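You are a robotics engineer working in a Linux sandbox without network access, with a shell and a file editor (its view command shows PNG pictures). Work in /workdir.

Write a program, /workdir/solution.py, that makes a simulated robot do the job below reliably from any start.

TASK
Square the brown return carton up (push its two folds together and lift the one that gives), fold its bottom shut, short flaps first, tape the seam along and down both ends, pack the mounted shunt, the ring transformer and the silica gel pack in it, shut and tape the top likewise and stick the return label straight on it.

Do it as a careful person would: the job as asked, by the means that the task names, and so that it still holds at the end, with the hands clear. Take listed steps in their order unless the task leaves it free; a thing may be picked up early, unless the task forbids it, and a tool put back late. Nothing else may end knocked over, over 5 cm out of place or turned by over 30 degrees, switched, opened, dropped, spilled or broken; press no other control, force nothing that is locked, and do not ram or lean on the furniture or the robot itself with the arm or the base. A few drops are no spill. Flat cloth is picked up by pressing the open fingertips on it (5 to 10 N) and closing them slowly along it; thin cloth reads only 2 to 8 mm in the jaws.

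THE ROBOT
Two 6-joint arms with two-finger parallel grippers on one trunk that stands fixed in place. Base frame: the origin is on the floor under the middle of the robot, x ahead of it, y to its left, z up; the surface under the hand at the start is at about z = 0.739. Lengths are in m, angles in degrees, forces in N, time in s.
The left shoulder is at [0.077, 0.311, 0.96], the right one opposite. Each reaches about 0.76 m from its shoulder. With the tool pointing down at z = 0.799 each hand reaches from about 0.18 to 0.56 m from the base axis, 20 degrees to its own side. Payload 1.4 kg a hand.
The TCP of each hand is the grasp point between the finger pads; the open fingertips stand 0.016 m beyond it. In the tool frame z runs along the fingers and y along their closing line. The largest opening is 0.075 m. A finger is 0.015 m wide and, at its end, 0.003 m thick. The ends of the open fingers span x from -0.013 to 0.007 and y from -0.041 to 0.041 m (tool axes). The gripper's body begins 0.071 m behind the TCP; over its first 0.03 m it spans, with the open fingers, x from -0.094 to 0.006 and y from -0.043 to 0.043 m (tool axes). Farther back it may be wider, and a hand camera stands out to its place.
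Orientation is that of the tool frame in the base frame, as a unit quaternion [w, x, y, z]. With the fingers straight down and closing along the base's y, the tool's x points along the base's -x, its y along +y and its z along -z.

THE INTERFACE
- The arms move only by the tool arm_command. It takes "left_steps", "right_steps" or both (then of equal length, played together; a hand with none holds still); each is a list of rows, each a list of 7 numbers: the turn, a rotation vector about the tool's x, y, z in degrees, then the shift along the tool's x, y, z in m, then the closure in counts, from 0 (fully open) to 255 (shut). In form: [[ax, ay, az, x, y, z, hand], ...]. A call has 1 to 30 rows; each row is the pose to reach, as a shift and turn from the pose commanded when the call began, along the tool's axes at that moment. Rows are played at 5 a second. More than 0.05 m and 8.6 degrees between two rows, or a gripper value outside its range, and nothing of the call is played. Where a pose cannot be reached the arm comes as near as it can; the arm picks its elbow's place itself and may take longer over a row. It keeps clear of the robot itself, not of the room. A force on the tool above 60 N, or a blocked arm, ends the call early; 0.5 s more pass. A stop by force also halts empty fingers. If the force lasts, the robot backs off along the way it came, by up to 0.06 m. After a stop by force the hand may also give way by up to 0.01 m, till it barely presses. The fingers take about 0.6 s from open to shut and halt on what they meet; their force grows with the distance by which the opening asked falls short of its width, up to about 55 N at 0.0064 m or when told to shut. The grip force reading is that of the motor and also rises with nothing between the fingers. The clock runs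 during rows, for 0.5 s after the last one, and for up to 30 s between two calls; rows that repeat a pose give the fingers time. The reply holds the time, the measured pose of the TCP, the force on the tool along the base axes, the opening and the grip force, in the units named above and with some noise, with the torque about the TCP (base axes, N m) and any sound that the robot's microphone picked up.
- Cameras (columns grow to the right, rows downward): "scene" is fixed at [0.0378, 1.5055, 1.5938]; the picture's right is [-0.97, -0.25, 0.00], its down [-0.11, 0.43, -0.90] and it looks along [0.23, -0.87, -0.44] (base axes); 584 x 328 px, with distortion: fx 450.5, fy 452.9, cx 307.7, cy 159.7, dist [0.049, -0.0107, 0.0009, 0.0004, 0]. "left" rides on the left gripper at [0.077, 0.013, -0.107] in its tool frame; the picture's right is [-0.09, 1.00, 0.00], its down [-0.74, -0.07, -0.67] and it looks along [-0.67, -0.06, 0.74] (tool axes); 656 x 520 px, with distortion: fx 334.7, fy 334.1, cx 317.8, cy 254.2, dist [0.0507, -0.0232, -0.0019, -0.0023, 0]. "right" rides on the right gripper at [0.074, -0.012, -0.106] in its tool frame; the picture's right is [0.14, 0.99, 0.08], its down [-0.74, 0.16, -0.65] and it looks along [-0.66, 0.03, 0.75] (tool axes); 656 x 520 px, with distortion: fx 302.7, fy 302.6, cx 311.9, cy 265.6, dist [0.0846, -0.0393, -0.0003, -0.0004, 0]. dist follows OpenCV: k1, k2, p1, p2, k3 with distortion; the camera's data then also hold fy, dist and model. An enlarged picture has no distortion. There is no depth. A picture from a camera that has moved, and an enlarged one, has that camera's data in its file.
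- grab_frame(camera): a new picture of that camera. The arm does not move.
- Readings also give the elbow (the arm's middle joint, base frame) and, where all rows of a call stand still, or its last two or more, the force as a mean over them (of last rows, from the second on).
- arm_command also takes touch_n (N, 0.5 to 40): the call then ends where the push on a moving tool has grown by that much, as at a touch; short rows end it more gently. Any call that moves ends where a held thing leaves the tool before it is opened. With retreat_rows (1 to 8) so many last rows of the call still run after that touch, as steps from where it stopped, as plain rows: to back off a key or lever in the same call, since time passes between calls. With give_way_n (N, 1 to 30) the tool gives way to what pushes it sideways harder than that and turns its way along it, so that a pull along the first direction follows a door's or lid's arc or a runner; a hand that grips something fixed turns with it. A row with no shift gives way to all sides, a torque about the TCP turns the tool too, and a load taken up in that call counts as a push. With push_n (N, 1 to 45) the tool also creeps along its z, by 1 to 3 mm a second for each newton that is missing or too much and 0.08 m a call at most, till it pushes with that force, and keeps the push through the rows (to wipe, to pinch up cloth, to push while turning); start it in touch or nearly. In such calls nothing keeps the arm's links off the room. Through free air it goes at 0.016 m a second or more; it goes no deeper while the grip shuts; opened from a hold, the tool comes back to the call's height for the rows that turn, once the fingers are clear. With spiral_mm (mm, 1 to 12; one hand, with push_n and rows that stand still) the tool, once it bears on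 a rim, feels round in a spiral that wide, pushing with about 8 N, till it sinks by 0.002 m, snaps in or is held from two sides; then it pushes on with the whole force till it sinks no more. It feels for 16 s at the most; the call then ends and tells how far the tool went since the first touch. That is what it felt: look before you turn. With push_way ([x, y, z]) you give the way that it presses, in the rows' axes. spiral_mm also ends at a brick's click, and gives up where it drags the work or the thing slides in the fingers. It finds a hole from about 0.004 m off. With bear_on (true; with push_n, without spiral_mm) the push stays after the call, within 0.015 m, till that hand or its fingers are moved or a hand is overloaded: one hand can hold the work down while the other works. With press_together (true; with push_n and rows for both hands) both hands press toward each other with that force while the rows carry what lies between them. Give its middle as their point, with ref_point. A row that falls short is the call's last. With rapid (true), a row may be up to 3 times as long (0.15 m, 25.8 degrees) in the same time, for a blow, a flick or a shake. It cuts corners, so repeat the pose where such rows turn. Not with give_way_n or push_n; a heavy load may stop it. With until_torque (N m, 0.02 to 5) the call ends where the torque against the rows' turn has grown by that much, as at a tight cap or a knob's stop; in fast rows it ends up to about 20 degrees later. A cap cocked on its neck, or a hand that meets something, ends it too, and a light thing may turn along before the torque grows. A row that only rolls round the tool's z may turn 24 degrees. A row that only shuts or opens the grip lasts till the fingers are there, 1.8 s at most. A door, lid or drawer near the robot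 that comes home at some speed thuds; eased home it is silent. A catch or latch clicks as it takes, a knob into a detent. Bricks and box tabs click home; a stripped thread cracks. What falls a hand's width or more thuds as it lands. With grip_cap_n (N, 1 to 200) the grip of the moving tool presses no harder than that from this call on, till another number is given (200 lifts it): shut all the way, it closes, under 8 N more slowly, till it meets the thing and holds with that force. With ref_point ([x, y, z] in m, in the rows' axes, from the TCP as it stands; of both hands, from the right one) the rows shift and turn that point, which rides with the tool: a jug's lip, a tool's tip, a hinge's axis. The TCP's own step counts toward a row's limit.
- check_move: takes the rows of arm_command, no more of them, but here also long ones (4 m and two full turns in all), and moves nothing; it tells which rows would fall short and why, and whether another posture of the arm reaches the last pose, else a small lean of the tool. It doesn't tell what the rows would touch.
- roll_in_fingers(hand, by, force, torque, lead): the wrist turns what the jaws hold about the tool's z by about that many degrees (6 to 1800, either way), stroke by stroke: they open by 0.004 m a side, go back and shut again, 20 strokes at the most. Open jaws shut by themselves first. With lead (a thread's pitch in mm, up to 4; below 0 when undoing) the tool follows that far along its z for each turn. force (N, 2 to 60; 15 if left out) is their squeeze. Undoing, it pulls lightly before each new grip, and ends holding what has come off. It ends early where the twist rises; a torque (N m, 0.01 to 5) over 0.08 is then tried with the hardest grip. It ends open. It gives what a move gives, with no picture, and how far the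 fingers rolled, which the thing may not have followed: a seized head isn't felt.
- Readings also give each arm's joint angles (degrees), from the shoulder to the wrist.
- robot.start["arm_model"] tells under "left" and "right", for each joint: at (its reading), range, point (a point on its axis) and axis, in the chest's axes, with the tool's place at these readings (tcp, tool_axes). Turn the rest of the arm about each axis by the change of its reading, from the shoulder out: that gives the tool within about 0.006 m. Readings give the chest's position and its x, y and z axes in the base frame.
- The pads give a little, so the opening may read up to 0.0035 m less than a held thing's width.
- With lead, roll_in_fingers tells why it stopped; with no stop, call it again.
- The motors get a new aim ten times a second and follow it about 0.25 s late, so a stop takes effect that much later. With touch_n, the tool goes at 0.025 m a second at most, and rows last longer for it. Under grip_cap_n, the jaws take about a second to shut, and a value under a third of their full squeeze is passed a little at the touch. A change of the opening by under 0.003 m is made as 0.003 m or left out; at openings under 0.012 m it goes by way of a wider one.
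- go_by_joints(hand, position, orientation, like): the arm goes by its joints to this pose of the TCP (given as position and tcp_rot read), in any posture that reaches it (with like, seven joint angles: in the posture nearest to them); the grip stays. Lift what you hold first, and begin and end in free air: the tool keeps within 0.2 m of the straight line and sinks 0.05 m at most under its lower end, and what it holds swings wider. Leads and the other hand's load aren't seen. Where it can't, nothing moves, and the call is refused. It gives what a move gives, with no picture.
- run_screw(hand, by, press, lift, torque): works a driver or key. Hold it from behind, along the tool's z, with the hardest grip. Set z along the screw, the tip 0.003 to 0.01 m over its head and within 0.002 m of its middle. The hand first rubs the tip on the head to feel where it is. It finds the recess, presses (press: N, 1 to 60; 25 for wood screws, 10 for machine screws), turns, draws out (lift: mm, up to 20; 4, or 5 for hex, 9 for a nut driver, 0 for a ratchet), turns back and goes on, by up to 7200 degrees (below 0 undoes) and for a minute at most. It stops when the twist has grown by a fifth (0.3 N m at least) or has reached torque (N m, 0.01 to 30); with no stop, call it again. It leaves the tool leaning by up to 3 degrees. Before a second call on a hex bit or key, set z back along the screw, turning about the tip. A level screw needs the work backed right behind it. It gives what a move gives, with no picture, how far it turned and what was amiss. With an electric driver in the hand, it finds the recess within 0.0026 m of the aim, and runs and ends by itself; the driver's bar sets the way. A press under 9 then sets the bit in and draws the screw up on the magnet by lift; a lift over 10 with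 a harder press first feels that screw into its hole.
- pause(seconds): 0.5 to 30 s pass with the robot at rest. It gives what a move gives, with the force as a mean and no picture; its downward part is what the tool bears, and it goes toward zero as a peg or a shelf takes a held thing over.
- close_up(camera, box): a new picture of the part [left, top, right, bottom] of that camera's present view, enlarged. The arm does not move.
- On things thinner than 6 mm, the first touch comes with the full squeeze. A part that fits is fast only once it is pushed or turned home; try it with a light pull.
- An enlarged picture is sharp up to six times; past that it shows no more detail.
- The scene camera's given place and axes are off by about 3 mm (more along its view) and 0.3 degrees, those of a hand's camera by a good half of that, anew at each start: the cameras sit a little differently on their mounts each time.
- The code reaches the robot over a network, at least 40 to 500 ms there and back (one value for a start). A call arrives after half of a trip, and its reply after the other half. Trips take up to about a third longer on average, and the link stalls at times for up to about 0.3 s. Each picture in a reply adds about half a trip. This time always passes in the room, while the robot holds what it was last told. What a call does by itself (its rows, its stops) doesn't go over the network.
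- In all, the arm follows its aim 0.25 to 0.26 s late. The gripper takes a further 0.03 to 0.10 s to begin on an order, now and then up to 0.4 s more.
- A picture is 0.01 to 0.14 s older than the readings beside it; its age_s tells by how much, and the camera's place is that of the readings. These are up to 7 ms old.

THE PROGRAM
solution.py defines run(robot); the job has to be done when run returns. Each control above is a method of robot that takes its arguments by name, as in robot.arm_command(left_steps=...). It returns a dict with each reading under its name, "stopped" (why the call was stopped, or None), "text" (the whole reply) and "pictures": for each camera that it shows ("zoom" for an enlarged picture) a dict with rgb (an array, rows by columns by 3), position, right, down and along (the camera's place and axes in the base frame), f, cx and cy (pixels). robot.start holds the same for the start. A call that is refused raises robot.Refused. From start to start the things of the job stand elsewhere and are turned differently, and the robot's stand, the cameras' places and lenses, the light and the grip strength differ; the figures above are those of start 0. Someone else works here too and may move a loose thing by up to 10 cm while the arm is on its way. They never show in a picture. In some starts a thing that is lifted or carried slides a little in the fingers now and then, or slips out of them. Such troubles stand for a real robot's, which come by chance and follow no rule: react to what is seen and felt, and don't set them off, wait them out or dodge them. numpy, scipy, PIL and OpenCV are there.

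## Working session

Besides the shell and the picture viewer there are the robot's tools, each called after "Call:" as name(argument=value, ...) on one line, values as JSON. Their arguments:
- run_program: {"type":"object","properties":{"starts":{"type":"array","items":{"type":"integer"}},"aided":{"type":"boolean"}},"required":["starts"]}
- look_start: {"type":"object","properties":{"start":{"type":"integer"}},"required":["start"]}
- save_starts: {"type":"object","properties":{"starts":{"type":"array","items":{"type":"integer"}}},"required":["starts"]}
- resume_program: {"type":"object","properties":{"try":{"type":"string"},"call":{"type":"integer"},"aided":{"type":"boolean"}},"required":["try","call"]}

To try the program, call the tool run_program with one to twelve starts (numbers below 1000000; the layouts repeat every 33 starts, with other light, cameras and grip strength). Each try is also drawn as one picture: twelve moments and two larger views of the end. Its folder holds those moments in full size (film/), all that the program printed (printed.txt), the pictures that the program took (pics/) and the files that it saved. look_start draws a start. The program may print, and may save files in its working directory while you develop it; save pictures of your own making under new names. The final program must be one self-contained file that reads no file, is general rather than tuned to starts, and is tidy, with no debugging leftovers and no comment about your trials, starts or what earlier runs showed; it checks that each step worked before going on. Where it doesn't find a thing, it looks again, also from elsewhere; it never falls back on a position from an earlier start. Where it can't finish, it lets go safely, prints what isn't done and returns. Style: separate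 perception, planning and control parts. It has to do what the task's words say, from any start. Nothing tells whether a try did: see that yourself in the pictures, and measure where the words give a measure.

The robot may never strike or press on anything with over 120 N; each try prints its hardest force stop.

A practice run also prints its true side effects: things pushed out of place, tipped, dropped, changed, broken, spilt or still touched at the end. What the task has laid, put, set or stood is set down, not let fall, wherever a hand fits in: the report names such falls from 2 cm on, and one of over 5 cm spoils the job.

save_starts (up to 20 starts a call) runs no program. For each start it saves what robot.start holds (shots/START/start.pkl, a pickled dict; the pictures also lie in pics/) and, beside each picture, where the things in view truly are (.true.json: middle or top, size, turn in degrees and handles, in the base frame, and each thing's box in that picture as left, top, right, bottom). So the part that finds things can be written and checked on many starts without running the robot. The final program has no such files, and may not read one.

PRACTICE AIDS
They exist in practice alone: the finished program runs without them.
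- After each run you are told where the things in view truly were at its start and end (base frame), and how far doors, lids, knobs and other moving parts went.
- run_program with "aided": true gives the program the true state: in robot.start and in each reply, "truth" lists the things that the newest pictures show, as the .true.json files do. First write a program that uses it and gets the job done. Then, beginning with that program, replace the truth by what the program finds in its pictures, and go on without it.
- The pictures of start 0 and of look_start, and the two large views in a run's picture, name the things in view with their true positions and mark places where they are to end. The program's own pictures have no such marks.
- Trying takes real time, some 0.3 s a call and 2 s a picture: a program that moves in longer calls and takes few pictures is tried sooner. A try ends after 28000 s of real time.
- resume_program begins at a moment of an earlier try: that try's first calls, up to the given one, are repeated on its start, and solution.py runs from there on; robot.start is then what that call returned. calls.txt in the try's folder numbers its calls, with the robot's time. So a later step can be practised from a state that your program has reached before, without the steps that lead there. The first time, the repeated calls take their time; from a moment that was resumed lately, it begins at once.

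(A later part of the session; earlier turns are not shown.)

Call:
run_program(starts=[132,139,142,144,145,146,147,148,149,150,151,152], aided=true)

```text
start 132: the program ran to its end; ended at 1124 s after 426 calls; force stops 0; side effects: none; picture: runs/071_start132/film.png
truly, at the start (base frame, m): brown return carton middle [0.42, -0.001, 0.74], turned -33.0 degrees; mounted shunt middle [0.651, 0.199, 0.755], turned 91.0 degrees; brown return carton inside top [0.393, -0.042, 0.817], turned -33.0 degrees; ring transformer middle [0.551, 0.141, 0.758], turned -12.0 degrees; silica gel pack middle [0.438, 0.328, 0.753], turned 167.0 degrees; return label middle [0.482, -0.637, 0.814], turned -76.0 degrees; brown return carton left bottom flap middle [0.341, -0.057, 0.747], turned to 0.0 degrees (shut 90.0, open 0.0); brown return carton front bottom flap middle [0.368, -0.079, 0.74], turned to 0.0 degrees (shut 90.0, open 0.0); brown return carton left wall middle [0.391, 0.018, 0.747], turned to 2.0 degrees (shut 90.0, open 0.0); brown return carton back bottom flap middle [0.493, -0.162, 0.75], turned to 0.0 degrees (shut 90.0, open 0.0); brown return carton back wall middle [0.545, -0.083, 0.75], turned to 178.0 degrees (shut 90.0, open 0.0); brown return carton left top flap middle [0.44, 0.093, 0.747], turned to 0.0 degrees (shut 90.0, open 0.0); brown return carton front top flap middle [0.472, 0.077, 0.74], turned to 0.0 degrees (shut 90.0, open 0.0); brown return carton back top flap middle [0.597, -0.005, 0.75], turned to 0.0 degrees (shut 90.0, open 0.0); brown return carton right top flap middle [0.624, -0.028, 0.743], turned to -0.0 degrees (shut 90.0, open 0.0); red tape gun middle [0.46, -0.397, 0.768], turned -5.0 degrees
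truly, at the end (base frame, m): brown return carton middle [0.407, -0.15, 0.894], turned -18.0 degrees; mounted shunt middle [0.651, 0.199, 0.755], turned 91.0 degrees; brown return carton inside top [0.423, -0.103, 0.817], turned -18.0 degrees; ring transformer middle [0.543, 0.279, 0.758], turned 20.0 degrees; silica gel pack middle [0.438, 0.328, 0.753], turned 167.0 degrees; return label middle [0.482, -0.637, 0.814], turned -76.0 degrees; brown return carton front top flap middle [0.378, -0.239, 0.894], turned to 0.2 degrees (shut 90.0, open 0.0); brown return carton front bottom flap middle [0.437, -0.061, 0.894], turned to -0.7 degrees (shut 90.0, open 0.0); brown return carton left bottom flap middle [0.356, -0.081, 0.819], turned to 93.0 degrees (shut 90.0, open 0.0); brown return carton left top flap middle [0.276, -0.201, 0.817], turned to 0.0 degrees (shut 90.0, open 0.0); brown return carton left wall middle [0.304, -0.116, 0.817], turned to 87.4 degrees (shut 90.0, open 0.0); brown return carton back bottom flap middle [0.438, -0.076, 0.77], turned to 50.6 degrees (shut 90.0, open 0.0); brown return carton right top flap middle [0.488, -0.272, 0.817], turned to -0.0 degrees (shut 90.0, open 0.0); brown return carton right bottom flap middle [0.496, -0.127, 0.816], turned to 92.0 degrees (shut 90.0, open 0.0); brown return carton back top flap middle [0.384, -0.241, 0.741], turned to 1.0 degrees (shut 90.0, open 0.0); brown return carton right wall middle [0.516, -0.186, 0.817], turned to 87.4 degrees (shut 90.0, open 0.0)
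truly, parts that move: brown return carton left bottom flap turns from 90 (shut) to 0 (open) degrees: 0 at the start, 0 to 157.5 on the way, 93 at the end; brown return carton front bottom flap turns from 90 (shut) to 0 (open) degrees: 0 at the start, -2.8 to 6.7 on the way, -0.7 at the end; brown return carton left wall turns from 90 (shut) to 0 (open) degrees: 2 at the start, 2 to 135 on the way, 87.4 at the end; brown return carton back bottom flap turns from 90 (shut) to 0 (open) degrees: 0 at the start, -4.8 to 90.4 on the way, 50.6 at the end; brown return carton back wall turns from 90 (shut) to 0 (open) degrees: 178 at the start, 45 to 178 on the way, 92.6 at the end; brown return carton left top flap turns from 90 (shut) to 0 (open) degrees: 0 at the start, 0 to 0 on the way, 0 at the end; brown return carton front top flap turns from 90 (shut) to 0 (open) degrees: 0 at the start, 0 to 9.7 on the way, 0.2 at the end; brown return carton back top flap turns from 90 (shut) to 0 (open) degrees: 0 at the start, 0 to 8 on the way, 1 at the end
Trouble while trying to fold the long bottom flaps: the carton was not found.
Trouble while trying to fold the long bottom flaps: the carton was not found.
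Trouble while trying to fold the long bottom flaps: the carton was not found.
Trouble while trying to fold the long bottom flaps: the carton was not found.
Trouble while trying to fold the long bottom flaps: the carton was not found.
Trouble while trying to fold the long bottom flaps: the carton was not found.
Trouble while trying to fold the long bottom flaps: the carton was not found.
Trouble while trying to fold the long bottom flaps: the carton was not found.
FAILED 3 fold the long bottom flaps
real 1232 cpu 169

start 139: the program ran to its end; ended at 1854 s after 846 calls; force stops 0; side effects: none; picture: runs/071_start139/film.png
truly, at the start (base frame, m): brown return carton middle [0.359, 0.082, 0.746], turned -66.0 degrees; mounted shunt middle [0.357, 0.334, 0.761], turned 25.0 degrees; brown return carton inside top [0.313, 0.062, 0.823], turned -66.0 degrees; ring transformer middle [0.493, 0.416, 0.763], turned 19.0 degrees; silica gel pack middle [0.317, 0.413, 0.759], turned 34.0 degrees; return label middle [0.566, -0.429, 0.819], turned -83.0 degrees; brown return carton front bottom flap middle [0.273, 0.044, 0.746], turned to 0.0 degrees (shut 90.0, open 0.0); brown return carton left bottom flap middle [0.262, 0.077, 0.753], turned to 0.0 degrees (shut 90.0, open 0.0); brown return carton back bottom flap middle [0.334, -0.093, 0.755], turned to 0.0 degrees (shut 90.0, open 0.0); brown return carton left top flap middle [0.427, 0.151, 0.753], turned to 0.0 degrees (shut 90.0, open 0.0); brown return carton left wall middle [0.344, 0.114, 0.753], turned to 2.0 degrees (shut 90.0, open 0.0); brown return carton back wall middle [0.42, -0.055, 0.755], turned to 178.0 degrees (shut 90.0, open 0.0); brown return carton front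 top flap middle [0.444, 0.12, 0.746], turned to 0.0 degrees (shut 90.0, open 0.0); brown return carton back top flap middle [0.505, -0.017, 0.755], turned to 0.0 degrees (shut 90.0, open 0.0); red tape gun middle [0.456, -0.259, 0.773], turned 57.0 degrees; leaflet middle [0.713, 0.185, 0.877], turned -85.0 degrees
truly, at the end (base frame, m): brown return carton middle [0.429, -0.032, 0.802], turned 150.0 degrees; mounted shunt middle [0.462, 0.086, 0.767], turned -27.0 degrees; brown return carton inside top [0.467, 0.035, 0.752], turned 150.0 degrees; return label middle [0.449, 0.014, 0.859], turned -120.0 degrees; red tape gun middle [0.459, -0.259, 0.773], turned 58.0 degrees; brown return carton right top flap middle [0.401, 0.074, 0.85], turned to 94.9 degrees (shut 90.0, open 0.0); brown return carton right wall middle [0.368, 0.092, 0.802], turned to 87.5 degrees (shut 90.0, open 0.0); label feeder middle [0.591, -0.426, 0.782], turned -83.0 degrees; brown return carton back top flap middle [0.481, 0.071, 0.857], turned to 90.4 degrees (shut 90.0, open 0.0); brown return carton back wall middle [0.5, 0.105, 0.802], turned to 92.5 degrees (shut 90.0, open 0.0)
truly, parts that move: brown return carton front bottom flap turns from 90 (shut) to 0 (open) degrees: 0 at the start, -3.2 to 90.3 on the way, 90 at the end; brown return carton left bottom flap turns from 90 (shut) to 0 (open) degrees: 0 at the start, 0 to 153.8 on the way, 89.7 at the end; brown return carton back bottom flap turns from 90 (shut) to 0 (open) degrees: 0 at the start, -6.5 to 90.4 on the way, 90 at the end; brown return carton left top flap turns from 90 (shut) to 0 (open) degrees: 0 at the start, -3.6 to 154.5 on the way, 93.4 at the end; brown return carton left wall turns from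 90 (shut) to 0 (open) degrees: 2 at the start, 2 to 135 on the way, 87.5 at the end; brown return carton back wall turns from 90 (shut) to 0 (open) degrees: 178 at the start, 45 to 178 on the way, 92.5 at the end; brown return carton front top flap turns from 90 (shut) to 0 (open) degrees: 0 at the start, -3.2 to 90.4 on the way, 90.3 at the end; brown return carton back top flap turns from 90 (shut) to 0 (open) degrees: 0 at the start, -1.5 to 90.4 on the way, 90.4 at the end
Trouble while trying to put the tape gun back: a move was stopped: stopped in row 8 (right hand): the held thing left the tool; the commanded pose is now the measured one.
DONE
real 2311 cpu 141

start 142: the program ran to its end; ended at 2130 s after 969 calls; force stops 0; side effects: none; picture: runs/071_start142/film.png
truly, at the start (base frame, m): brown return carton middle [0.438, 0.078, 0.741], turned -86.0 degrees; mounted shunt middle [0.48, 0.294, 0.755], turned 171.0 degrees; brown return carton inside top [0.389, 0.074, 0.818], turned -86.0 degrees; ring transformer middle [0.608, 0.338, 0.758], turned -124.0 degrees; silica gel pack middle [0.622, 0.187, 0.753], turned -145.0 degrees; return label middle [0.577, -0.429, 0.814], turned -86.0 degrees; brown return carton back bottom flap middle [0.354, -0.078, 0.75], turned to 0.0 degrees (shut 90.0, open 0.0); brown return carton back wall middle [0.448, -0.072, 0.75], turned to 178.0 degrees (shut 90.0, open 0.0); brown return carton left bottom flap middle [0.346, 0.107, 0.747], turned to 0.0 degrees (shut 90.0, open 0.0); brown return carton left wall middle [0.436, 0.113, 0.747], turned to 2.0 degrees (shut 90.0, open 0.0); brown return carton front bottom flap middle [0.344, 0.071, 0.741], turned to 0.0 degrees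 (shut 90.0, open 0.0); red tape gun middle [0.46, -0.297, 0.768], turned 27.0 degrees; brown return carton back top flap middle [0.542, -0.066, 0.75], turned to 0.0 degrees (shut 90.0, open 0.0); brown return carton left top flap middle [0.526, 0.119, 0.747], turned to 0.0 degrees (shut 90.0, open 0.0); brown return carton front top flap middle [0.532, 0.084, 0.741], turned to 0.0 degrees (shut 90.0, open 0.0)
truly, at the end (base frame, m): brown return carton middle [0.428, -0.106, 0.796], turned 152.0 degrees; return label middle [0.451, -0.062, 0.854], turned -119.0 degrees; red tape gun middle [0.464, -0.296, 0.768], turned 45.0 degrees; brown return carton front top flap middle [0.446, -0.073, 0.852], turned to 90.3 degrees (shut 90.0, open 0.0); label feeder middle [0.603, -0.427, 0.777], turned -86.0 degrees; brown return carton right top flap middle [0.397, -0.001, 0.848], turned to 90.0 degrees (shut 90.0, open 0.0); brown return carton left top flap middle [0.526, -0.073, 0.847], turned to 91.9 degrees (shut 90.0, open 0.0); brown return carton right wall middle [0.363, 0.016, 0.796], turned to 87.5 degrees (shut 90.0, open 0.0)
truly, parts that move: brown return carton back bottom flap turns from 90 (shut) to 0 (open) degrees: 0 at the start, -6.1 to 90.4 on the way, 90 at the end; brown return carton back wall turns from 90 (shut) to 0 (open) degrees: 178 at the start, 45 to 178 on the way, 92.5 at the end; brown return carton left bottom flap turns from 90 (shut) to 0 (open) degrees: 0 at the start, 0 to 152.5 on the way, 89.7 at the end; brown return carton left wall turns from 90 (shut) to 0 (open) degrees: 2 at the start, 2 to 135 on the way, 87.5 at the end; brown return carton front bottom flap turns from 90 (shut) to 0 (open) degrees: 0 at the start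, -2.7 to 90.4 on the way, 90 at the end; brown return carton back top flap turns from 90 (shut) to 0 (open) degrees: 0 at the start, -1.6 to 90.3 on the way, 90.3 at the end; brown return carton left top flap turns from 90 (shut) to 0 (open) degrees: 0 at the start, -10.4 to 151.6 on the way, 91.9 at the end; brown return carton front top flap turns from 90 (shut) to 0 (open) degrees: 0 at the start, -2.8 to 90.4 on the way, 90.3 at the end
Trouble while trying to tape the bottom: the tape does not cover the seam.
Trouble while trying to tape the bottom: the carton has moved.
Trouble while trying to tape the bottom: the carton has moved.
Trouble while trying to tape the bottom: the carton has moved.
Trouble while trying to tape the bottom: the carton has moved.
The mounted shunt was set down in the carton, but is not seen clearly there.
DONE
real 2630 cpu 170

start 144: the program ran to its end; ended at 2548 s after 1048 calls; force stops 0; side effects: ret shunt was dropped, not set down; picture: runs/071_start144/film.png
truly, at the start (base frame, m): brown return carton middle [0.393, 0.116, 0.734], turned -61.0 degrees; mounted shunt middle [0.478, 0.354, 0.748], turned -162.0 degrees; brown return carton inside top [0.35, 0.092, 0.811], turned -61.0 degrees; ring transformer middle [0.358, 0.329, 0.75], turned 162.0 degrees; silica gel pack middle [0.628, 0.289, 0.745], turned -5.0 degrees; return label middle [0.641, -0.436, 0.808], turned -119.0 degrees; brown return carton back bottom flap middle [0.384, -0.061, 0.743], turned to 0.0 degrees (shut 90.0, open 0.0); brown return carton front bottom flap middle [0.311, 0.07, 0.734], turned to 0.0 degrees (shut 90.0, open 0.0); brown return carton left bottom flap middle [0.298, 0.103, 0.741], turned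 to 0.0 degrees (shut 90.0, open 0.0); brown return carton back wall middle [0.466, -0.016, 0.743], turned to 178.0 degrees (shut 90.0, open 0.0); brown return carton left wall middle [0.376, 0.146, 0.741], turned to 2.0 degrees (shut 90.0, open 0.0); brown return carton left top flap middle [0.455, 0.19, 0.741], turned to 0.0 degrees (shut 90.0, open 0.0); brown return carton front top flap middle [0.475, 0.161, 0.734], turned to 0.0 degrees (shut 90.0, open 0.0); red tape gun middle [0.518, -0.244, 0.761], turned 76.0 degrees; brown return carton back top flap middle [0.548, 0.03, 0.743], turned to 0.0 degrees (shut 90.0, open 0.0)
truly, at the end (base frame, m): brown return carton middle [0.431, -0.021, 0.79], turned 150.0 degrees; return label middle [0.449, 0.022, 0.847], turned -121.0 degrees; brown return carton right top flap middle [0.404, 0.085, 0.838], turned to 95.6 degrees (shut 90.0, open 0.0); brown return carton right wall middle [0.37, 0.103, 0.79], turned to 87.5 degrees (shut 90.0, open 0.0); red tape gun middle [0.521, -0.246, 0.761], turned 76.0 degrees; brown return carton back top flap middle [0.484, 0.082, 0.845], turned to 90.3 degrees (shut 90.0, open 0.0); brown return carton back wall middle [0.503, 0.115, 0.79], turned to 92.5 degrees (shut 90.0, open 0.0); brown return carton front top flap middle [0.45, 0.012, 0.845], turned to 90.3 degrees (shut 90.0, open 0.0)
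truly, parts that move: brown return carton back bottom flap turns from 90 (shut) to 0 (open) degrees: 0 at the start, -4.2 to 90.4 on the way, 90 at the end; brown return carton front bottom flap turns from 90 (shut) to 0 (open) degrees: 0 at the start, -2.7 to 90.4 on the way, 90 at the end; brown return carton left bottom flap turns from 90 (shut) to 0 (open) degrees: 0 at the start, 0 to 152 on the way, 89.7 at the end; brown return carton back wall turns from 90 (shut) to 0 (open) degrees: 178 at the start, 45 to 178 on the way, 92.5 at the end; brown return carton left wall turns from 90 (shut) to 0 (open) degrees: 2 at the start, 2 to 135 on the way, 87.5 at the end; brown return carton left top flap turns from 90 (shut) to 0 (open) degrees: 0 at the start, -4.3 to 150.6 on the way, 91.3 at the end; brown return carton front top flap turns from 90 (shut) to 0 (open) degrees: 0 at the start, -6.5 to 90.4 on the way, 90.3 at the end; brown return carton back top flap turns from 90 (shut) to 0 (open) degrees: 0 at the start, -1 to 90.4 on the way, 90.3 at the end
Trouble while trying to pack the mounted shunt: a move was stopped: stopped in row 22 (left hand): the held thing left the tool; the commanded pose is now the measured one.
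Trouble while trying to pack the mounted shunt: a move was stopped: stopped in row 2 (left hand): the arm was blocked (hand on something outside); the commanded pose is now the measured one.
Trouble while trying to pack the mounted shunt: no free way for the left arm.
Trouble while trying to pack the mounted shunt: no free way for the left arm.
Trouble while trying to pack the mounted shunt: the mounted shunt was not found.
Trouble while trying to pack the mounted shunt: the mounted shunt was not found.
Trouble while trying to pack the mounted shunt: the mounted shunt was not found.
Trouble while trying to pack the mounted shunt: the mounted shunt was not found.
FAILED 6 pack the mounted shunt
DONE
real 2866 cpu 300

start 145: the program ran to its end; ended at 1942 s after 873 calls; force stops 0; side effects: none; picture: runs/071_start145/film.png
truly, at the start (base frame, m): brown return carton middle [0.464, 0.077, 0.734], turned -119.0 degrees; mounted shunt middle [0.445, 0.375, 0.748], turned -144.0 degrees; brown return carton inside top [0.421, 0.101, 0.811], turned -119.0 degrees; ring transformer middle [0.559, 0.281, 0.749], turned 73.0 degrees; silica gel pack middle [0.588, 0.392, 0.747], turned -168.0 degrees; return label middle [0.572, -0.459, 0.807], turned -91.0 degrees; brown return carton back wall middle [0.39, -0.054, 0.743], turned to 178.0 degrees (shut 90.0, open 0.0); brown return carton back bottom flap middle [0.309, -0.007, 0.743], turned to 0.0 degrees (shut 90.0, open 0.0); brown return carton back top flap middle [0.472, -0.1, 0.743], turned to 0.0 degrees (shut 90.0, open 0.0); brown return carton left bottom flap middle [0.403, 0.152, 0.74], turned to 0.0 degrees (shut 90.0, open 0.0); brown return carton front bottom flap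 middle [0.382, 0.123, 0.734], turned to 0.0 degrees (shut 90.0, open 0.0); red tape gun middle [0.485, -0.264, 0.761], turned 24.0 degrees; brown return carton left wall middle [0.481, 0.108, 0.74], turned to 2.0 degrees (shut 90.0, open 0.0); brown return carton front top flap middle [0.546, 0.031, 0.734], turned to 0.0 degrees (shut 90.0, open 0.0); brown return carton left top flap middle [0.559, 0.064, 0.74], turned to 0.0 degrees (shut 90.0, open 0.0)
truly, at the end (base frame, m): brown return carton middle [0.423, -0.044, 0.789], turned 134.0 degrees; brown return carton inside top [0.479, 0.009, 0.74], turned 134.0 degrees; return label middle [0.446, -0.01, 0.847], turned 43.0 degrees; red tape gun middle [0.486, -0.262, 0.761], turned 24.0 degrees; brown return carton right wall middle [0.4, 0.092, 0.789], turned to 87.5 degrees (shut 90.0, open 0.0); brown return carton right top flap middle [0.427, 0.066, 0.838], turned to 95.6 degrees (shut 90.0, open 0.0); label feeder middle [0.598, -0.46, 0.77], turned -91.0 degrees; brown return carton front top flap middle [0.451, -0.018, 0.845], turned to 90.4 degrees (shut 90.0, open 0.0); brown return carton back top flap middle [0.502, 0.04, 0.845], turned to 90.4 degrees (shut 90.0, open 0.0)
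truly, parts that move: brown return carton back wall turns from 90 (shut) to 0 (open) degrees: 178 at the start, 45 to 178 on the way, 92.5 at the end; brown return carton back bottom flap turns from 90 (shut) to 0 (open) degrees: 0 at the start, -4.8 to 90.3 on the way, 90 at the end; brown return carton back top flap turns from 90 (shut) to 0 (open) degrees: 0 at the start, -0.5 to 90.5 on the way, 90.4 at the end; brown return carton left bottom flap turns from 90 (shut) to 0 (open) degrees: 0 at the start, 0 to 158.8 on the way, 89.7 at the end; brown return carton front bottom flap turns from 90 (shut) to 0 (open) degrees: 0 at the start, -2.8 to 90.4 on the way, 90 at the end; brown return carton left wall turns from 90 (shut) to 0 (open) degrees: 2 at the start, 2 to 135 on the way, 87.5 at the end; brown return carton front top flap turns from 90 (shut) to 0 (open) degrees: 0 at the start, -2.6 to 90.5 on the way, 90.4 at the end; brown return carton left top flap turns from 90 (shut) to 0 (open) degrees: 0 at the start, -5.7 to 160.4 on the way, 95.5 at the end
Trouble while trying to square the carton up: a move was stopped: stopped in row 7 (right hand): the held thing left the tool; the commanded pose is now the measured one.
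DONE
real 2400 cpu 147

start 146: the program ran to its end; ended at 2161 s after 972 calls; force stops 0; side effects: none; picture: runs/071_start146/film.png
truly, at the start (base frame, m): brown return carton middle [0.339, 0.0, 0.739], turned -9.0 degrees; mounted shunt middle [0.402, 0.23, 0.752], turned -136.0 degrees; brown return carton inside top [0.331, -0.049, 0.815], turned -9.0 degrees; ring transformer middle [0.533, 0.296, 0.756], turned -58.0 degrees; silica gel pack middle [0.252, 0.361, 0.751], turned -125.0 degrees; return label middle [0.658, -0.394, 0.812], turned -105.0 degrees; brown return carton left bottom flap middle [0.29, -0.083, 0.745], turned to 0.0 degrees (shut 90.0, open 0.0); brown return carton left top flap middle [0.318, 0.095, 0.745], turned to 0.0 degrees (shut 90.0, open 0.0); brown return carton front bottom flap middle [0.325, -0.092, 0.739], turned to 0.0 degrees (shut 90.0, open 0.0); brown return carton front top flap middle [0.353, 0.093, 0.739], turned to 0.0 degrees (shut 90.0, open 0.0); brown return carton left wall middle [0.304, 0.006, 0.745], turned to 2.0 degrees (shut 90.0, open 0.0); brown return carton back bottom flap middle [0.473, -0.115, 0.748], turned to 0.0 degrees (shut 90.0, open 0.0); brown return carton back top flap middle [0.501, 0.071, 0.748], turned to 0.0 degrees (shut 90.0, open 0.0); brown return carton back wall middle [0.487, -0.022, 0.748], turned to 178.0 degrees (shut 90.0, open 0.0); red tape gun middle [0.417, -0.332, 0.766], turned 105.0 degrees; brown return carton right top flap middle [0.535, 0.062, 0.741], turned to -0.0 degrees (shut 90.0, open 0.0)
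truly, at the end (base frame, m): brown return carton middle [0.486, 0.033, 0.794], turned -27.0 degrees; return label middle [0.44, -0.065, 0.852], turned -118.0 degrees; red tape gun middle [0.42, -0.332, 0.766], turned 105.0 degrees; brown return carton back wall middle [0.422, -0.107, 0.794], turned to 92.5 degrees (shut 90.0, open 0.0); brown return carton back top flap middle [0.439, -0.073, 0.85], turned to 90.3 degrees (shut 90.0, open 0.0); brown return carton right top flap middle [0.519, -0.072, 0.844], turned to 92.7 degrees (shut 90.0, open 0.0); brown return carton left top flap middle [0.389, -0.002, 0.842], turned to 95.5 degrees (shut 90.0, open 0.0); brown return carton left wall middle [0.355, 0.014, 0.794], turned to 87.5 degrees (shut 90.0, open 0.0)
truly, parts that move: brown return carton left bottom flap turns from 90 (shut) to 0 (open) degrees: 0 at the start, 0 to 160.8 on the way, 89.7 at the end; brown return carton left top flap turns from 90 (shut) to 0 (open) degrees: 0 at the start, -7.9 to 161 on the way, 95.5 at the end; brown return carton front bottom flap turns from 90 (shut) to 0 (open) degrees: 0 at the start, -2.8 to 90.5 on the way, 90 at the end; brown return carton front top flap turns from 90 (shut) to 0 (open) degrees: 0 at the start, -1.3 to 90.5 on the way, 90.4 at the end; brown return carton left wall turns from 90 (shut) to 0 (open) degrees: 2 at the start, 2 to 135 on the way, 87.5 at the end; brown return carton back bottom flap turns from 90 (shut) to 0 (open) degrees: 0 at the start, -4.5 to 90.4 on the way, 90 at the end; brown return carton back top flap turns from 90 (shut) to 0 (open) degrees: 0 at the start, -0.5 to 90.4 on the way, 90.3 at the end; brown return carton back wall turns from 90 (shut) to 0 (open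) degrees: 178 at the start, 45 to 178 on the way, 92.5 at the end
Trouble while trying to fold the long bottom flaps: the long flaps do not stay folded.
Trouble while trying to fold the short top flaps: the right arm fell short.
Trouble while trying to tape the top: a move was stopped: stopped in row 30 (right hand): the held thing left the tool; the commanded pose is now the measured one.
DONE
real 2570 cpu 158

start 147: the program ran to its end; ended at 1663 s after 781 calls; force stops 0; side effects: none; picture: runs/071_start147/film.png
truly, at the start (base frame, m): brown return carton middle [0.378, 0.081, 0.734], turned -114.0 degrees; mounted shunt middle [0.488, 0.464, 0.748], turned -1.0 degrees; brown return carton inside top [0.332, 0.102, 0.811], turned -114.0 degrees; ring transformer middle [0.41, 0.304, 0.751], turned 142.0 degrees; silica gel pack middle [0.543, 0.233, 0.747], turned -172.0 degrees; return label middle [0.467, -0.485, 0.808], turned -99.0 degrees; brown return carton back bottom flap middle [0.23, -0.017, 0.743], turned to 0.0 degrees (shut 90.0, open 0.0); brown return carton back wall middle [0.316, -0.055, 0.743], turned to 178.0 degrees (shut 90.0, open 0.0); brown return carton right bottom flap middle [0.22, -0.05, 0.737], turned to -0.0 degrees (shut 90.0, open 0.0); brown return carton left bottom flap middle [0.31, 0.15, 0.741], turned to 0.0 degrees (shut 90.0, open 0.0); brown return carton front bottom flap middle [0.292, 0.12, 0.734], turned to 0.0 degrees (shut 90.0, open 0.0); brown return carton back top flap middle [0.401, -0.094, 0.743], turned to 0.0 degrees (shut 90.0, open 0.0); brown return carton left wall middle [0.392, 0.113, 0.741], turned to 2.0 degrees (shut 90.0, open 0.0); brown return carton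 front top flap middle [0.463, 0.043, 0.734], turned to 0.0 degrees (shut 90.0, open 0.0); brown return carton left top flap middle [0.474, 0.076, 0.741], turned to 0.0 degrees (shut 90.0, open 0.0); red tape gun middle [0.388, -0.321, 0.761], turned -1.0 degrees
truly, at the end (base frame, m): brown return carton middle [0.468, 0.206, 0.734], turned -97.0 degrees; mounted shunt middle [0.488, 0.464, 0.748], turned -1.0 degrees; brown return carton inside top [0.419, 0.212, 0.811], turned -97.0 degrees; ring transformer middle [0.429, 0.399, 0.751], turned 160.0 degrees; silica gel pack middle [0.589, 0.372, 0.747], turned -171.0 degrees; return label middle [0.467, -0.485, 0.808], turned -99.0 degrees; brown return carton left bottom flap middle [0.383, 0.252, 0.741], turned to 0.4 degrees (shut 90.0, open 0.0); brown return carton front bottom flap middle [0.375, 0.218, 0.734], turned to -0.0 degrees (shut 90.0, open 0.0); brown return carton left wall middle [0.472, 0.241, 0.741], turned to 2.0 degrees (shut 90.0, open 0.0); brown return carton right wall middle [0.446, 0.023, 0.737], turned to 2.0 degrees (shut 90.0, open 0.0); brown return carton back wall middle [0.45, 0.058, 0.743], turned to 178.0 degrees (shut 90.0, open 0.0); brown return carton left top flap middle [0.562, 0.231, 0.741], turned to 0.4 degrees (shut 90.0, open 0.0); brown return carton back bottom flap middle [0.357, 0.069, 0.743], turned to 0.5 degrees (shut 90.0, open 0.0); brown return carton front top flap middle [0.561, 0.195, 0.734], turned to 0.0 degrees (shut 90.0, open 0.0); brown return carton right top flap middle [0.535, 0.012, 0.737], turned to 0.6 degrees (shut 90.0, open 0.0); brown return carton back top flap middle [0.544, 0.046, 0.744], turned to -0.6 degrees (shut 90.0, open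 0.0)
truly, parts that move: brown return carton back bottom flap turns from 90 (shut) to 0 (open) degrees: 0 at the start, -1.1 to 0.7 on the way, 0.5 at the end; brown return carton back wall turns from 90 (shut) to 0 (open) degrees: 178 at the start, 176.6 to 178 on the way, 178 at the end; brown return carton right bottom flap turns from 90 (shut) to 0 (open) degrees: -0 at the start, -0.3 to 0.5 on the way, -0.1 at the end; brown return carton left bottom flap turns from 90 (shut) to 0 (open) degrees: 0 at the start, -1.1 to 2.2 on the way, 0.4 at the end; brown return carton front bottom flap turns from 90 (shut) to 0 (open) degrees: 0 at the start, -1.8 to 0.7 on the way, -0 at the end; brown return carton back top flap turns from 90 (shut) to 0 (open) degrees: 0 at the start, -0.6 to 0.6 on the way, -0.6 at the end; brown return carton left wall turns from 90 (shut) to 0 (open) degrees: 2 at the start, 2 to 3.4 on the way, 2 at the end; brown return carton front top flap turns from 90 (shut) to 0 (open) degrees: 0 at the start, -0.3 to 1.1 on the way, 0 at the end
Trouble while trying to square the carton up: the flat carton does not slide into place.
Trouble while trying to square the carton up: the flat carton does not slide into place.
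Trouble while trying to square the carton up: the flat carton does not slide into place.
Trouble while trying to square the carton up: the carton did not open.
Trouble while trying to square the carton up: the flat carton does not slide into place.
Trouble while trying to square the carton up: the flat carton does not slide into place.
Trouble while trying to square the carton up: the flat carton does not slide into place.
Trouble while trying to square the carton up: the flat carton does not slide into place.
FAILED 1 square the carton up
real 1713 cpu 123

start 148: the program ran to its end; ended at 2155 s after 847 calls; force stops 0; side effects: none; picture: runs/071_start148/film.png
truly, at the start (base frame, m): brown return carton middle [0.468, 0.018, 0.74], turned -86.0 degrees; mounted shunt middle [0.517, 0.413, 0.753], turned 4.0 degrees; brown return carton inside top [0.419, 0.014, 0.817], turned -86.0 degrees; ring transformer middle [0.391, 0.266, 0.755], turned 68.0 degrees; silica gel pack middle [0.556, 0.188, 0.752], turned 111.0 degrees; return label middle [0.429, -0.516, 0.814], turned -130.0 degrees; brown return carton back bottom flap middle [0.384, -0.138, 0.749], turned to 0.0 degrees (shut 90.0, open 0.0); brown return carton front bottom flap middle [0.375, 0.012, 0.74], turned to 0.0 degrees (shut 90.0, open 0.0); brown return carton back wall middle [0.478, -0.132, 0.749], turned to 178.0 degrees (shut 90.0, open 0.0); brown return carton left bottom flap middle [0.376, 0.047, 0.747], turned to 0.0 degrees (shut 90.0, open 0.0); red tape gun middle [0.396, -0.31, 0.768], turned -29.0 degrees; brown return carton left wall middle [0.466, 0.053, 0.747], turned to 2.0 degrees (shut 90.0, open 0.0); brown return carton back top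 flap middle [0.572, -0.126, 0.749], turned to 0.0 degrees (shut 90.0, open 0.0); brown return carton front top flap middle [0.562, 0.024, 0.74], turned to 0.0 degrees (shut 90.0, open 0.0); brown return carton left top flap middle [0.556, 0.059, 0.747], turned to 0.0 degrees (shut 90.0, open 0.0)
truly, at the end (base frame, m): brown return carton middle [0.419, -0.111, 0.796], turned 152.0 degrees; mounted shunt middle [0.452, 0.018, 0.76], turned -28.0 degrees; return label middle [0.439, -0.071, 0.854], turned -120.0 degrees; red tape gun middle [0.399, -0.292, 0.768], turned -47.0 degrees; label feeder middle [0.449, -0.533, 0.776], turned -130.0 degrees; brown return carton front top flap middle [0.437, -0.077, 0.851], turned to 90.3 degrees (shut 90.0, open 0.0); brown return carton left top flap middle [0.517, -0.078, 0.846], turned to 93.2 degrees (shut 90.0, open 0.0); brown return carton right top flap middle [0.388, -0.005, 0.843], turned to 97.1 degrees (shut 90.0, open 0.0); brown return carton right wall middle [0.354, 0.011, 0.796], turned to 87.4 degrees (shut 90.0, open 0.0); brown return carton front bottom flap middle [0.437, -0.077, 0.74], turned to 90.0 degrees (shut 90.0, open 0.0)
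truly, parts that move: brown return carton back bottom flap turns from 90 (shut) to 0 (open) degrees: 0 at the start, -10.4 to 90.4 on the way, 90 at the end; brown return carton front bottom flap turns from 90 (shut) to 0 (open) degrees: 0 at the start, -5.2 to 90.3 on the way, 90 at the end; brown return carton back wall turns from 90 (shut) to 0 (open) degrees: 178 at the start, 45 to 178 on the way, 92.6 at the end; brown return carton left bottom flap turns from 90 (shut) to 0 (open) degrees: 0 at the start, 0 to 133.5 on the way, 89.7 at the end; brown return carton left wall turns from 90 (shut) to 0 (open) degrees: 2 at the start, 2 to 135 on the way, 87.4 at the end; brown return carton back top flap turns from 90 (shut) to 0 (open) degrees: 0 at the start, -1.9 to 90.5 on the way, 90.4 at the end; brown return carton front top flap turns from 90 (shut) to 0 (open) degrees: 0 at the start, -2.3 to 90.4 on the way, 90.3 at the end; brown return carton left top flap turns from 90 (shut) to 0 (open) degrees: 0 at the start, -3.5 to 153.7 on the way, 93.2 at the end
DONE
real 2534 cpu 137

start 149: the program ran to its end; ended at 1886 s after 817 calls; force stops 0; side effects: none; picture: runs/071_start149/film.png
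truly, at the start (base frame, m): brown return carton middle [0.493, 0.054, 0.749], turned -95.0 degrees; mounted shunt middle [0.606, 0.211, 0.763], turned 17.0 degrees; brown return carton inside top [0.443, 0.058, 0.826], turned -95.0 degrees; ring transformer middle [0.515, 0.306, 0.767], turned 81.0 degrees; silica gel pack middle [0.402, 0.252, 0.761], turned -6.0 degrees; return label middle [0.555, -0.468, 0.823], turned -95.0 degrees; brown return carton back bottom flap middle [0.387, -0.088, 0.758], turned to 0.0 degrees (shut 90.0, open 0.0); brown return carton front bottom flap middle [0.399, 0.062, 0.749], turned to 0.0 degrees (shut 90.0, open 0.0); brown return carton back wall middle [0.481, -0.096, 0.758], turned to 178.0 degrees (shut 90.0, open 0.0); brown return carton left bottom flap middle [0.406, 0.096, 0.756], turned to 0.0 degrees (shut 90.0, open 0.0); brown return carton left wall middle [0.496, 0.089, 0.756], turned to 2.0 degrees (shut 90.0, open 0.0); brown return carton back top flap middle [0.574, -0.103, 0.758], turned to 0.0 degrees (shut 90.0, open 0.0); red tape gun middle [0.476, -0.328, 0.777], turned 18.0 degrees; brown return carton front top flap middle [0.586, 0.046, 0.749], turned to 0.0 degrees (shut 90.0, open 0.0)
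truly, at the end (base frame, m): brown return carton middle [0.403, -0.114, 0.805], turned 152.0 degrees; return label middle [0.43, -0.083, 0.863], turned -121.0 degrees; red tape gun middle [0.475, -0.326, 0.777], turned 19.0 degrees; brown return carton front top flap middle [0.421, -0.08, 0.86], turned to 90.3 degrees (shut 90.0, open 0.0); label feeder middle [0.581, -0.47, 0.785], turned -95.0 degrees; brown return carton left top flap middle [0.501, -0.081, 0.856], turned to 91.9 degrees (shut 90.0, open 0.0); brown return carton right top flap middle [0.372, -0.009, 0.853], turned to 95.7 degrees (shut 90.0, open 0.0); brown return carton right wall middle [0.338, 0.008, 0.805], turned to 87.5 degrees (shut 90.0, open 0.0); brown return carton front bottom flap middle [0.421, -0.08, 0.749], turned to 90.0 degrees (shut 90.0, open 0.0)
truly, parts that move: brown return carton back bottom flap turns from 90 (shut) to 0 (open) degrees: 0 at the start, -3.6 to 90.5 on the way, 90 at the end; brown return carton front bottom flap turns from 90 (shut) to 0 (open) degrees: 0 at the start, -2.7 to 90.4 on the way, 90 at the end; brown return carton back wall turns from 90 (shut) to 0 (open) degrees: 178 at the start, 45 to 178 on the way, 92.5 at the end; brown return carton left bottom flap turns from 90 (shut) to 0 (open) degrees: 0 at the start, 0 to 159.7 on the way, 89.7 at the end; brown return carton left wall turns from 90 (shut) to 0 (open) degrees: 2 at the start, 2 to 135 on the way, 87.5 at the end; brown return carton back top flap turns from 90 (shut) to 0 (open) degrees: 0 at the start, -1.5 to 90.5 on the way, 90.4 at the end; brown return carton front top flap turns from 90 (shut) to 0 (open) degrees: 0 at the start, -2.7 to 90.4 on the way, 90.3 at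 the end; brown return carton left top flap turns from 90 (shut) to 0 (open) degrees: 0 at the start, -3.8 to 151.5 on the way, 91.9 at the end
DONE
real 2275 cpu 129

start 150: the program ran to its end; ended at 1979 s after 880 calls; force stops 0; side effects: none; picture: runs/071_start150/film.png
truly, at the start (base frame, m): brown return carton middle [0.471, 0.084, 0.734], turned -111.0 degrees; mounted shunt middle [0.455, 0.487, 0.747], turned 83.0 degrees; brown return carton inside top [0.424, 0.101, 0.811], turned -111.0 degrees; ring transformer middle [0.531, 0.319, 0.751], turned 161.0 degrees; silica gel pack middle [0.337, 0.325, 0.747], turned -4.0 degrees; return label middle [0.483, -0.44, 0.808], turned -100.0 degrees; brown return carton back bottom flap middle [0.33, -0.023, 0.743], turned to 0.0 degrees (shut 90.0, open 0.0); brown return carton right bottom flap middle [0.321, -0.057, 0.737], turned to -0.0 degrees (shut 90.0, open 0.0); brown return carton back wall middle [0.418, -0.056, 0.743], turned to 178.0 degrees (shut 90.0, open 0.0); brown return carton front bottom flap middle [0.383, 0.117, 0.734], turned to 0.0 degrees (shut 90.0, open 0.0); brown return carton left bottom flap middle [0.399, 0.149, 0.741], turned to 0.0 degrees (shut 90.0, open 0.0); brown return carton back top flap middle [0.506, -0.089, 0.743], turned to 0.0 degrees (shut 90.0, open 0.0); brown return carton left wall middle [0.483, 0.117, 0.741], turned to 2.0 degrees (shut 90.0, open 0.0); brown return carton front top flap middle [0.559, 0.051, 0.734], turned to 0.0 degrees (shut 90.0, open 0.0); brown return carton left top flap middle [0.567, 0.085, 0.741], turned to 0.0 degrees (shut 90.0, open 0.0); red tape gun middle [0.525, -0.285, 0.761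], turned 13.0 degrees
truly, at the end (base frame, m): brown return carton middle [0.499, 0.031, 0.79], turned -27.0 degrees; return label middle [0.463, -0.07, 0.848], turned -118.0 degrees; label feeder middle [0.509, -0.444, 0.77], turned -100.0 degrees; brown return carton back wall middle [0.434, -0.109, 0.79], turned to 92.6 degrees (shut 90.0, open 0.0); brown return carton back top flap middle [0.452, -0.075, 0.845], turned to 90.3 degrees (shut 90.0, open 0.0); red tape gun middle [0.524, -0.284, 0.761], turned 13.0 degrees; brown return carton left top flap middle [0.401, -0.004, 0.838], turned to 95.8 degrees (shut 90.0, open 0.0); brown return carton right top flap middle [0.531, -0.074, 0.84], turned to 91.9 degrees (shut 90.0, open 0.0); brown return carton left wall middle [0.367, 0.012, 0.79], turned to 87.4 degrees (shut 90.0, open 0.0)
truly, parts that move: brown return carton back bottom flap turns from 90 (shut) to 0 (open) degrees: 0 at the start, -5.1 to 90.4 on the way, 90 at the end; brown return carton right bottom flap turns from 90 (shut) to 0 (open) degrees: -0 at the start, -0.4 to 149.8 on the way, 89.7 at the end; brown return carton back wall turns from 90 (shut) to 0 (open) degrees: 178 at the start, 45 to 178 on the way, 92.6 at the end; brown return carton front bottom flap turns from 90 (shut) to 0 (open) degrees: 0 at the start, -2.8 to 90.4 on the way, 90 at the end; brown return carton left bottom flap turns from 90 (shut) to 0 (open) degrees: 0 at the start, 0 to 160.6 on the way, 89.7 at the end; brown return carton back top flap turns from 90 (shut) to 0 (open) degrees: 0 at the start, -1.3 to 90.4 on the way, 90.3 at the end; brown return carton left wall turns from 90 (shut) to 0 (open) degrees: 2 at the start, 2 to 135 on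 the way, 87.4 at the end; brown return carton front top flap turns from 90 (shut) to 0 (open) degrees: 0 at the start, -0.9 to 90.5 on the way, 90.4 at the end
Trouble while trying to tape the bottom: the tape does not cover the seam.
DONE
real 2409 cpu 147

start 151: the program ran to its end; ended at 1963 s after 827 calls; force stops 0; side effects: none; picture: runs/071_start151/film.png
truly, at the start (base frame, m): brown return carton middle [0.384, 0.079, 0.745], turned -81.0 degrees; mounted shunt middle [0.636, 0.345, 0.759], turned -130.0 degrees; brown return carton inside top [0.335, 0.071, 0.822], turned -81.0 degrees; ring transformer middle [0.264, 0.411, 0.762], turned 2.0 degrees; silica gel pack middle [0.333, 0.31, 0.757], turned 47.0 degrees; brown return carton back bottom flap middle [0.314, -0.084, 0.755], turned to 0.0 degrees (shut 90.0, open 0.0); brown return carton front bottom flap middle [0.291, 0.064, 0.745], turned to 0.0 degrees (shut 90.0, open 0.0); brown return carton left bottom flap middle [0.29, 0.1, 0.752], turned to 0.0 degrees (shut 90.0, open 0.0); brown return carton back wall middle [0.406, -0.07, 0.755], turned to 178.0 degrees (shut 90.0, open 0.0); brown return carton left wall middle [0.379, 0.113, 0.752], turned to 2.0 degrees (shut 90.0, open 0.0); brown return carton left top flap middle [0.468, 0.127, 0.752], turned to 0.0 degrees (shut 90.0, open 0.0); brown return carton front top flap middle [0.477, 0.093, 0.745], turned to 0.0 degrees (shut 90.0, open 0.0); brown return carton back top flap middle [0.499, -0.056, 0.755], turned to 0.0 degrees (shut 90.0, open 0.0); red tape gun middle [0.469, -0.251, 0.773], turned 23.0 degrees
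truly, at the end (base frame, m): brown return carton middle [0.401, -0.037, 0.801], turned 136.0 degrees; return label middle [0.426, -0.004, 0.859], turned 46.0 degrees; label feeder middle [0.494, -0.488, 0.781], turned -81.0 degrees; red tape gun middle [0.467, -0.249, 0.773], turned 23.0 degrees; brown return carton right wall middle [0.372, 0.099, 0.801], turned to 87.5 degrees (shut 90.0, open 0.0); brown return carton right top flap middle [0.4, 0.073, 0.853], turned to 90.4 degrees (shut 90.0, open 0.0); brown return carton back top flap middle [0.477, 0.051, 0.857], turned to 90.3 degrees (shut 90.0, open 0.0); brown return carton front top flap middle [0.427, -0.009, 0.857], turned to 90.3 degrees (shut 90.0, open 0.0); brown return carton back wall middle [0.503, 0.078, 0.801], turned to 92.5 degrees (shut 90.0, open 0.0)
truly, parts that move: brown return carton back bottom flap turns from 90 (shut) to 0 (open) degrees: 0 at the start, -6.3 to 90.4 on the way, 90 at the end; brown return carton front bottom flap turns from 90 (shut) to 0 (open) degrees: 0 at the start, -2.8 to 90.5 on the way, 90 at the end; brown return carton left bottom flap turns from 90 (shut) to 0 (open) degrees: 0 at the start, 0 to 161.9 on the way, 89.7 at the end; brown return carton back wall turns from 90 (shut) to 0 (open) degrees: 178 at the start, 45 to 178 on the way, 92.5 at the end; brown return carton left wall turns from 90 (shut) to 0 (open) degrees: 2 at the start, 2 to 135 on the way, 87.5 at the end; brown return carton left top flap turns from 90 (shut) to 0 (open) degrees: 0 at the start, -3.5 to 154.4 on the way, 93.2 at the end; brown return carton front top flap turns from 90 (shut) to 0 (open) degrees: 0 at the start, -2.6 to 90.4 on the way, 90.3 at the end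; brown return carton back top flap turns from 90 (shut) to 0 (open) degrees: 0 at the start, -1.3 to 90.4 on the way, 90.3 at the end
DONE
real 2360 cpu 136

start 152: the program ran to its end; ended at 2344 s after 1102 calls; force stops 0; side effects: none; picture: runs/071_start152/film.png
truly, at the start (base frame, m): brown return carton middle [0.414, 0.092, 0.748], turned -3.0 degrees; mounted shunt middle [0.296, 0.326, 0.76], turned 106.0 degrees; brown return carton inside top [0.411, 0.042, 0.824], turned -3.0 degrees; ring transformer middle [0.443, 0.34, 0.765], turned 140.0 degrees; silica gel pack middle [0.393, 0.477, 0.759], turned -63.0 degrees; return label middle [0.677, -0.363, 0.821], turned -66.0 degrees; brown return carton left top flap middle [0.384, 0.184, 0.754], turned to 0.0 degrees (shut 90.0, open 0.0); brown return carton front top flap middle [0.419, 0.186, 0.748], turned to 0.0 degrees (shut 90.0, open 0.0); brown return carton left bottom flap middle [0.374, 0.004, 0.754], turned to 0.0 degrees (shut 90.0, open 0.0); brown return carton left wall middle [0.379, 0.094, 0.754], turned to 2.0 degrees (shut 90.0, open 0.0); brown return carton front bottom flap middle [0.408, -0.002, 0.748], turned to 0.0 degrees (shut 90.0, open 0.0); brown return carton back top flap middle [0.569, 0.177, 0.757], turned to 0.0 degrees (shut 90.0, open 0.0); brown return carton back wall middle [0.563, 0.083, 0.757], turned to 178.0 degrees (shut 90.0, open 0.0); brown return carton back bottom flap middle [0.558, -0.01, 0.757], turned to 0.0 degrees (shut 90.0, open 0.0); red tape gun middle [0.539, -0.182, 0.775], turned 9.0 degrees; brown return carton right bottom flap middle [0.593, -0.009, 0.75], turned to -0.0 degrees (shut 90.0, open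 0.0)
truly, at the end (base frame, m): brown return carton middle [0.486, 0.032, 0.803], turned -28.0 degrees; return label middle [0.436, -0.071, 0.861], turned 62.0 degrees; red tape gun middle [0.378, -0.294, 0.775], turned 177.0 degrees; brown return carton back wall middle [0.419, -0.106, 0.803], turned to 92.5 degrees (shut 90.0, open 0.0); brown return carton back top flap middle [0.437, -0.073, 0.859], turned to 90.2 degrees (shut 90.0, open 0.0); brown return carton right top flap middle [0.516, -0.073, 0.855], turned to 90.0 degrees (shut 90.0, open 0.0); brown return carton left top flap middle [0.388, -0.001, 0.852], turned to 94.6 degrees (shut 90.0, open 0.0); brown return carton left wall middle [0.353, 0.015, 0.803], turned to 87.5 degrees (shut 90.0, open 0.0); brown return carton back bottom flap middle [0.437, -0.073, 0.748], turned to 90.0 degrees (shut 90.0, open 0.0)
truly, parts that move: brown return carton left top flap turns from 90 (shut) to 0 (open) degrees: 0 at the start, -4.2 to 160.5 on the way, 94.6 at the end; brown return carton front top flap turns from 90 (shut) to 0 (open) degrees: 0 at the start, -3.2 to 90.4 on the way, 90.3 at the end; brown return carton left bottom flap turns from 90 (shut) to 0 (open) degrees: 0 at the start, 0 to 165 on the way, 89.7 at the end; brown return carton left wall turns from 90 (shut) to 0 (open) degrees: 2 at the start, 2 to 135 on the way, 87.5 at the end; brown return carton front bottom flap turns from 90 (shut) to 0 (open) degrees: 0 at the start, -3 to 90.5 on the way, 90 at the end; brown return carton back top flap turns from 90 (shut) to 0 (open) degrees: 0 at the start, -2 to 90.4 on the way, 90.2 at the end; brown return carton back wall turns from 90 (shut) to 0 (open) degrees: 178 at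 the start, 45 to 178 on the way, 92.5 at the end; brown return carton back bottom flap turns from 90 (shut) to 0 (open) degrees: 0 at the start, -3.9 to 90.4 on the way, 90 at the end
Trouble while trying to square the carton up: the flat carton does not slide into place.
Trouble while trying to square the carton up: the flat carton does not slide into place.
Trouble while trying to square the carton up: the flat carton does not slide into place.
The tape gun is left beside the carton, which stands in its place.
DONE
real 2632 cpu 176
```

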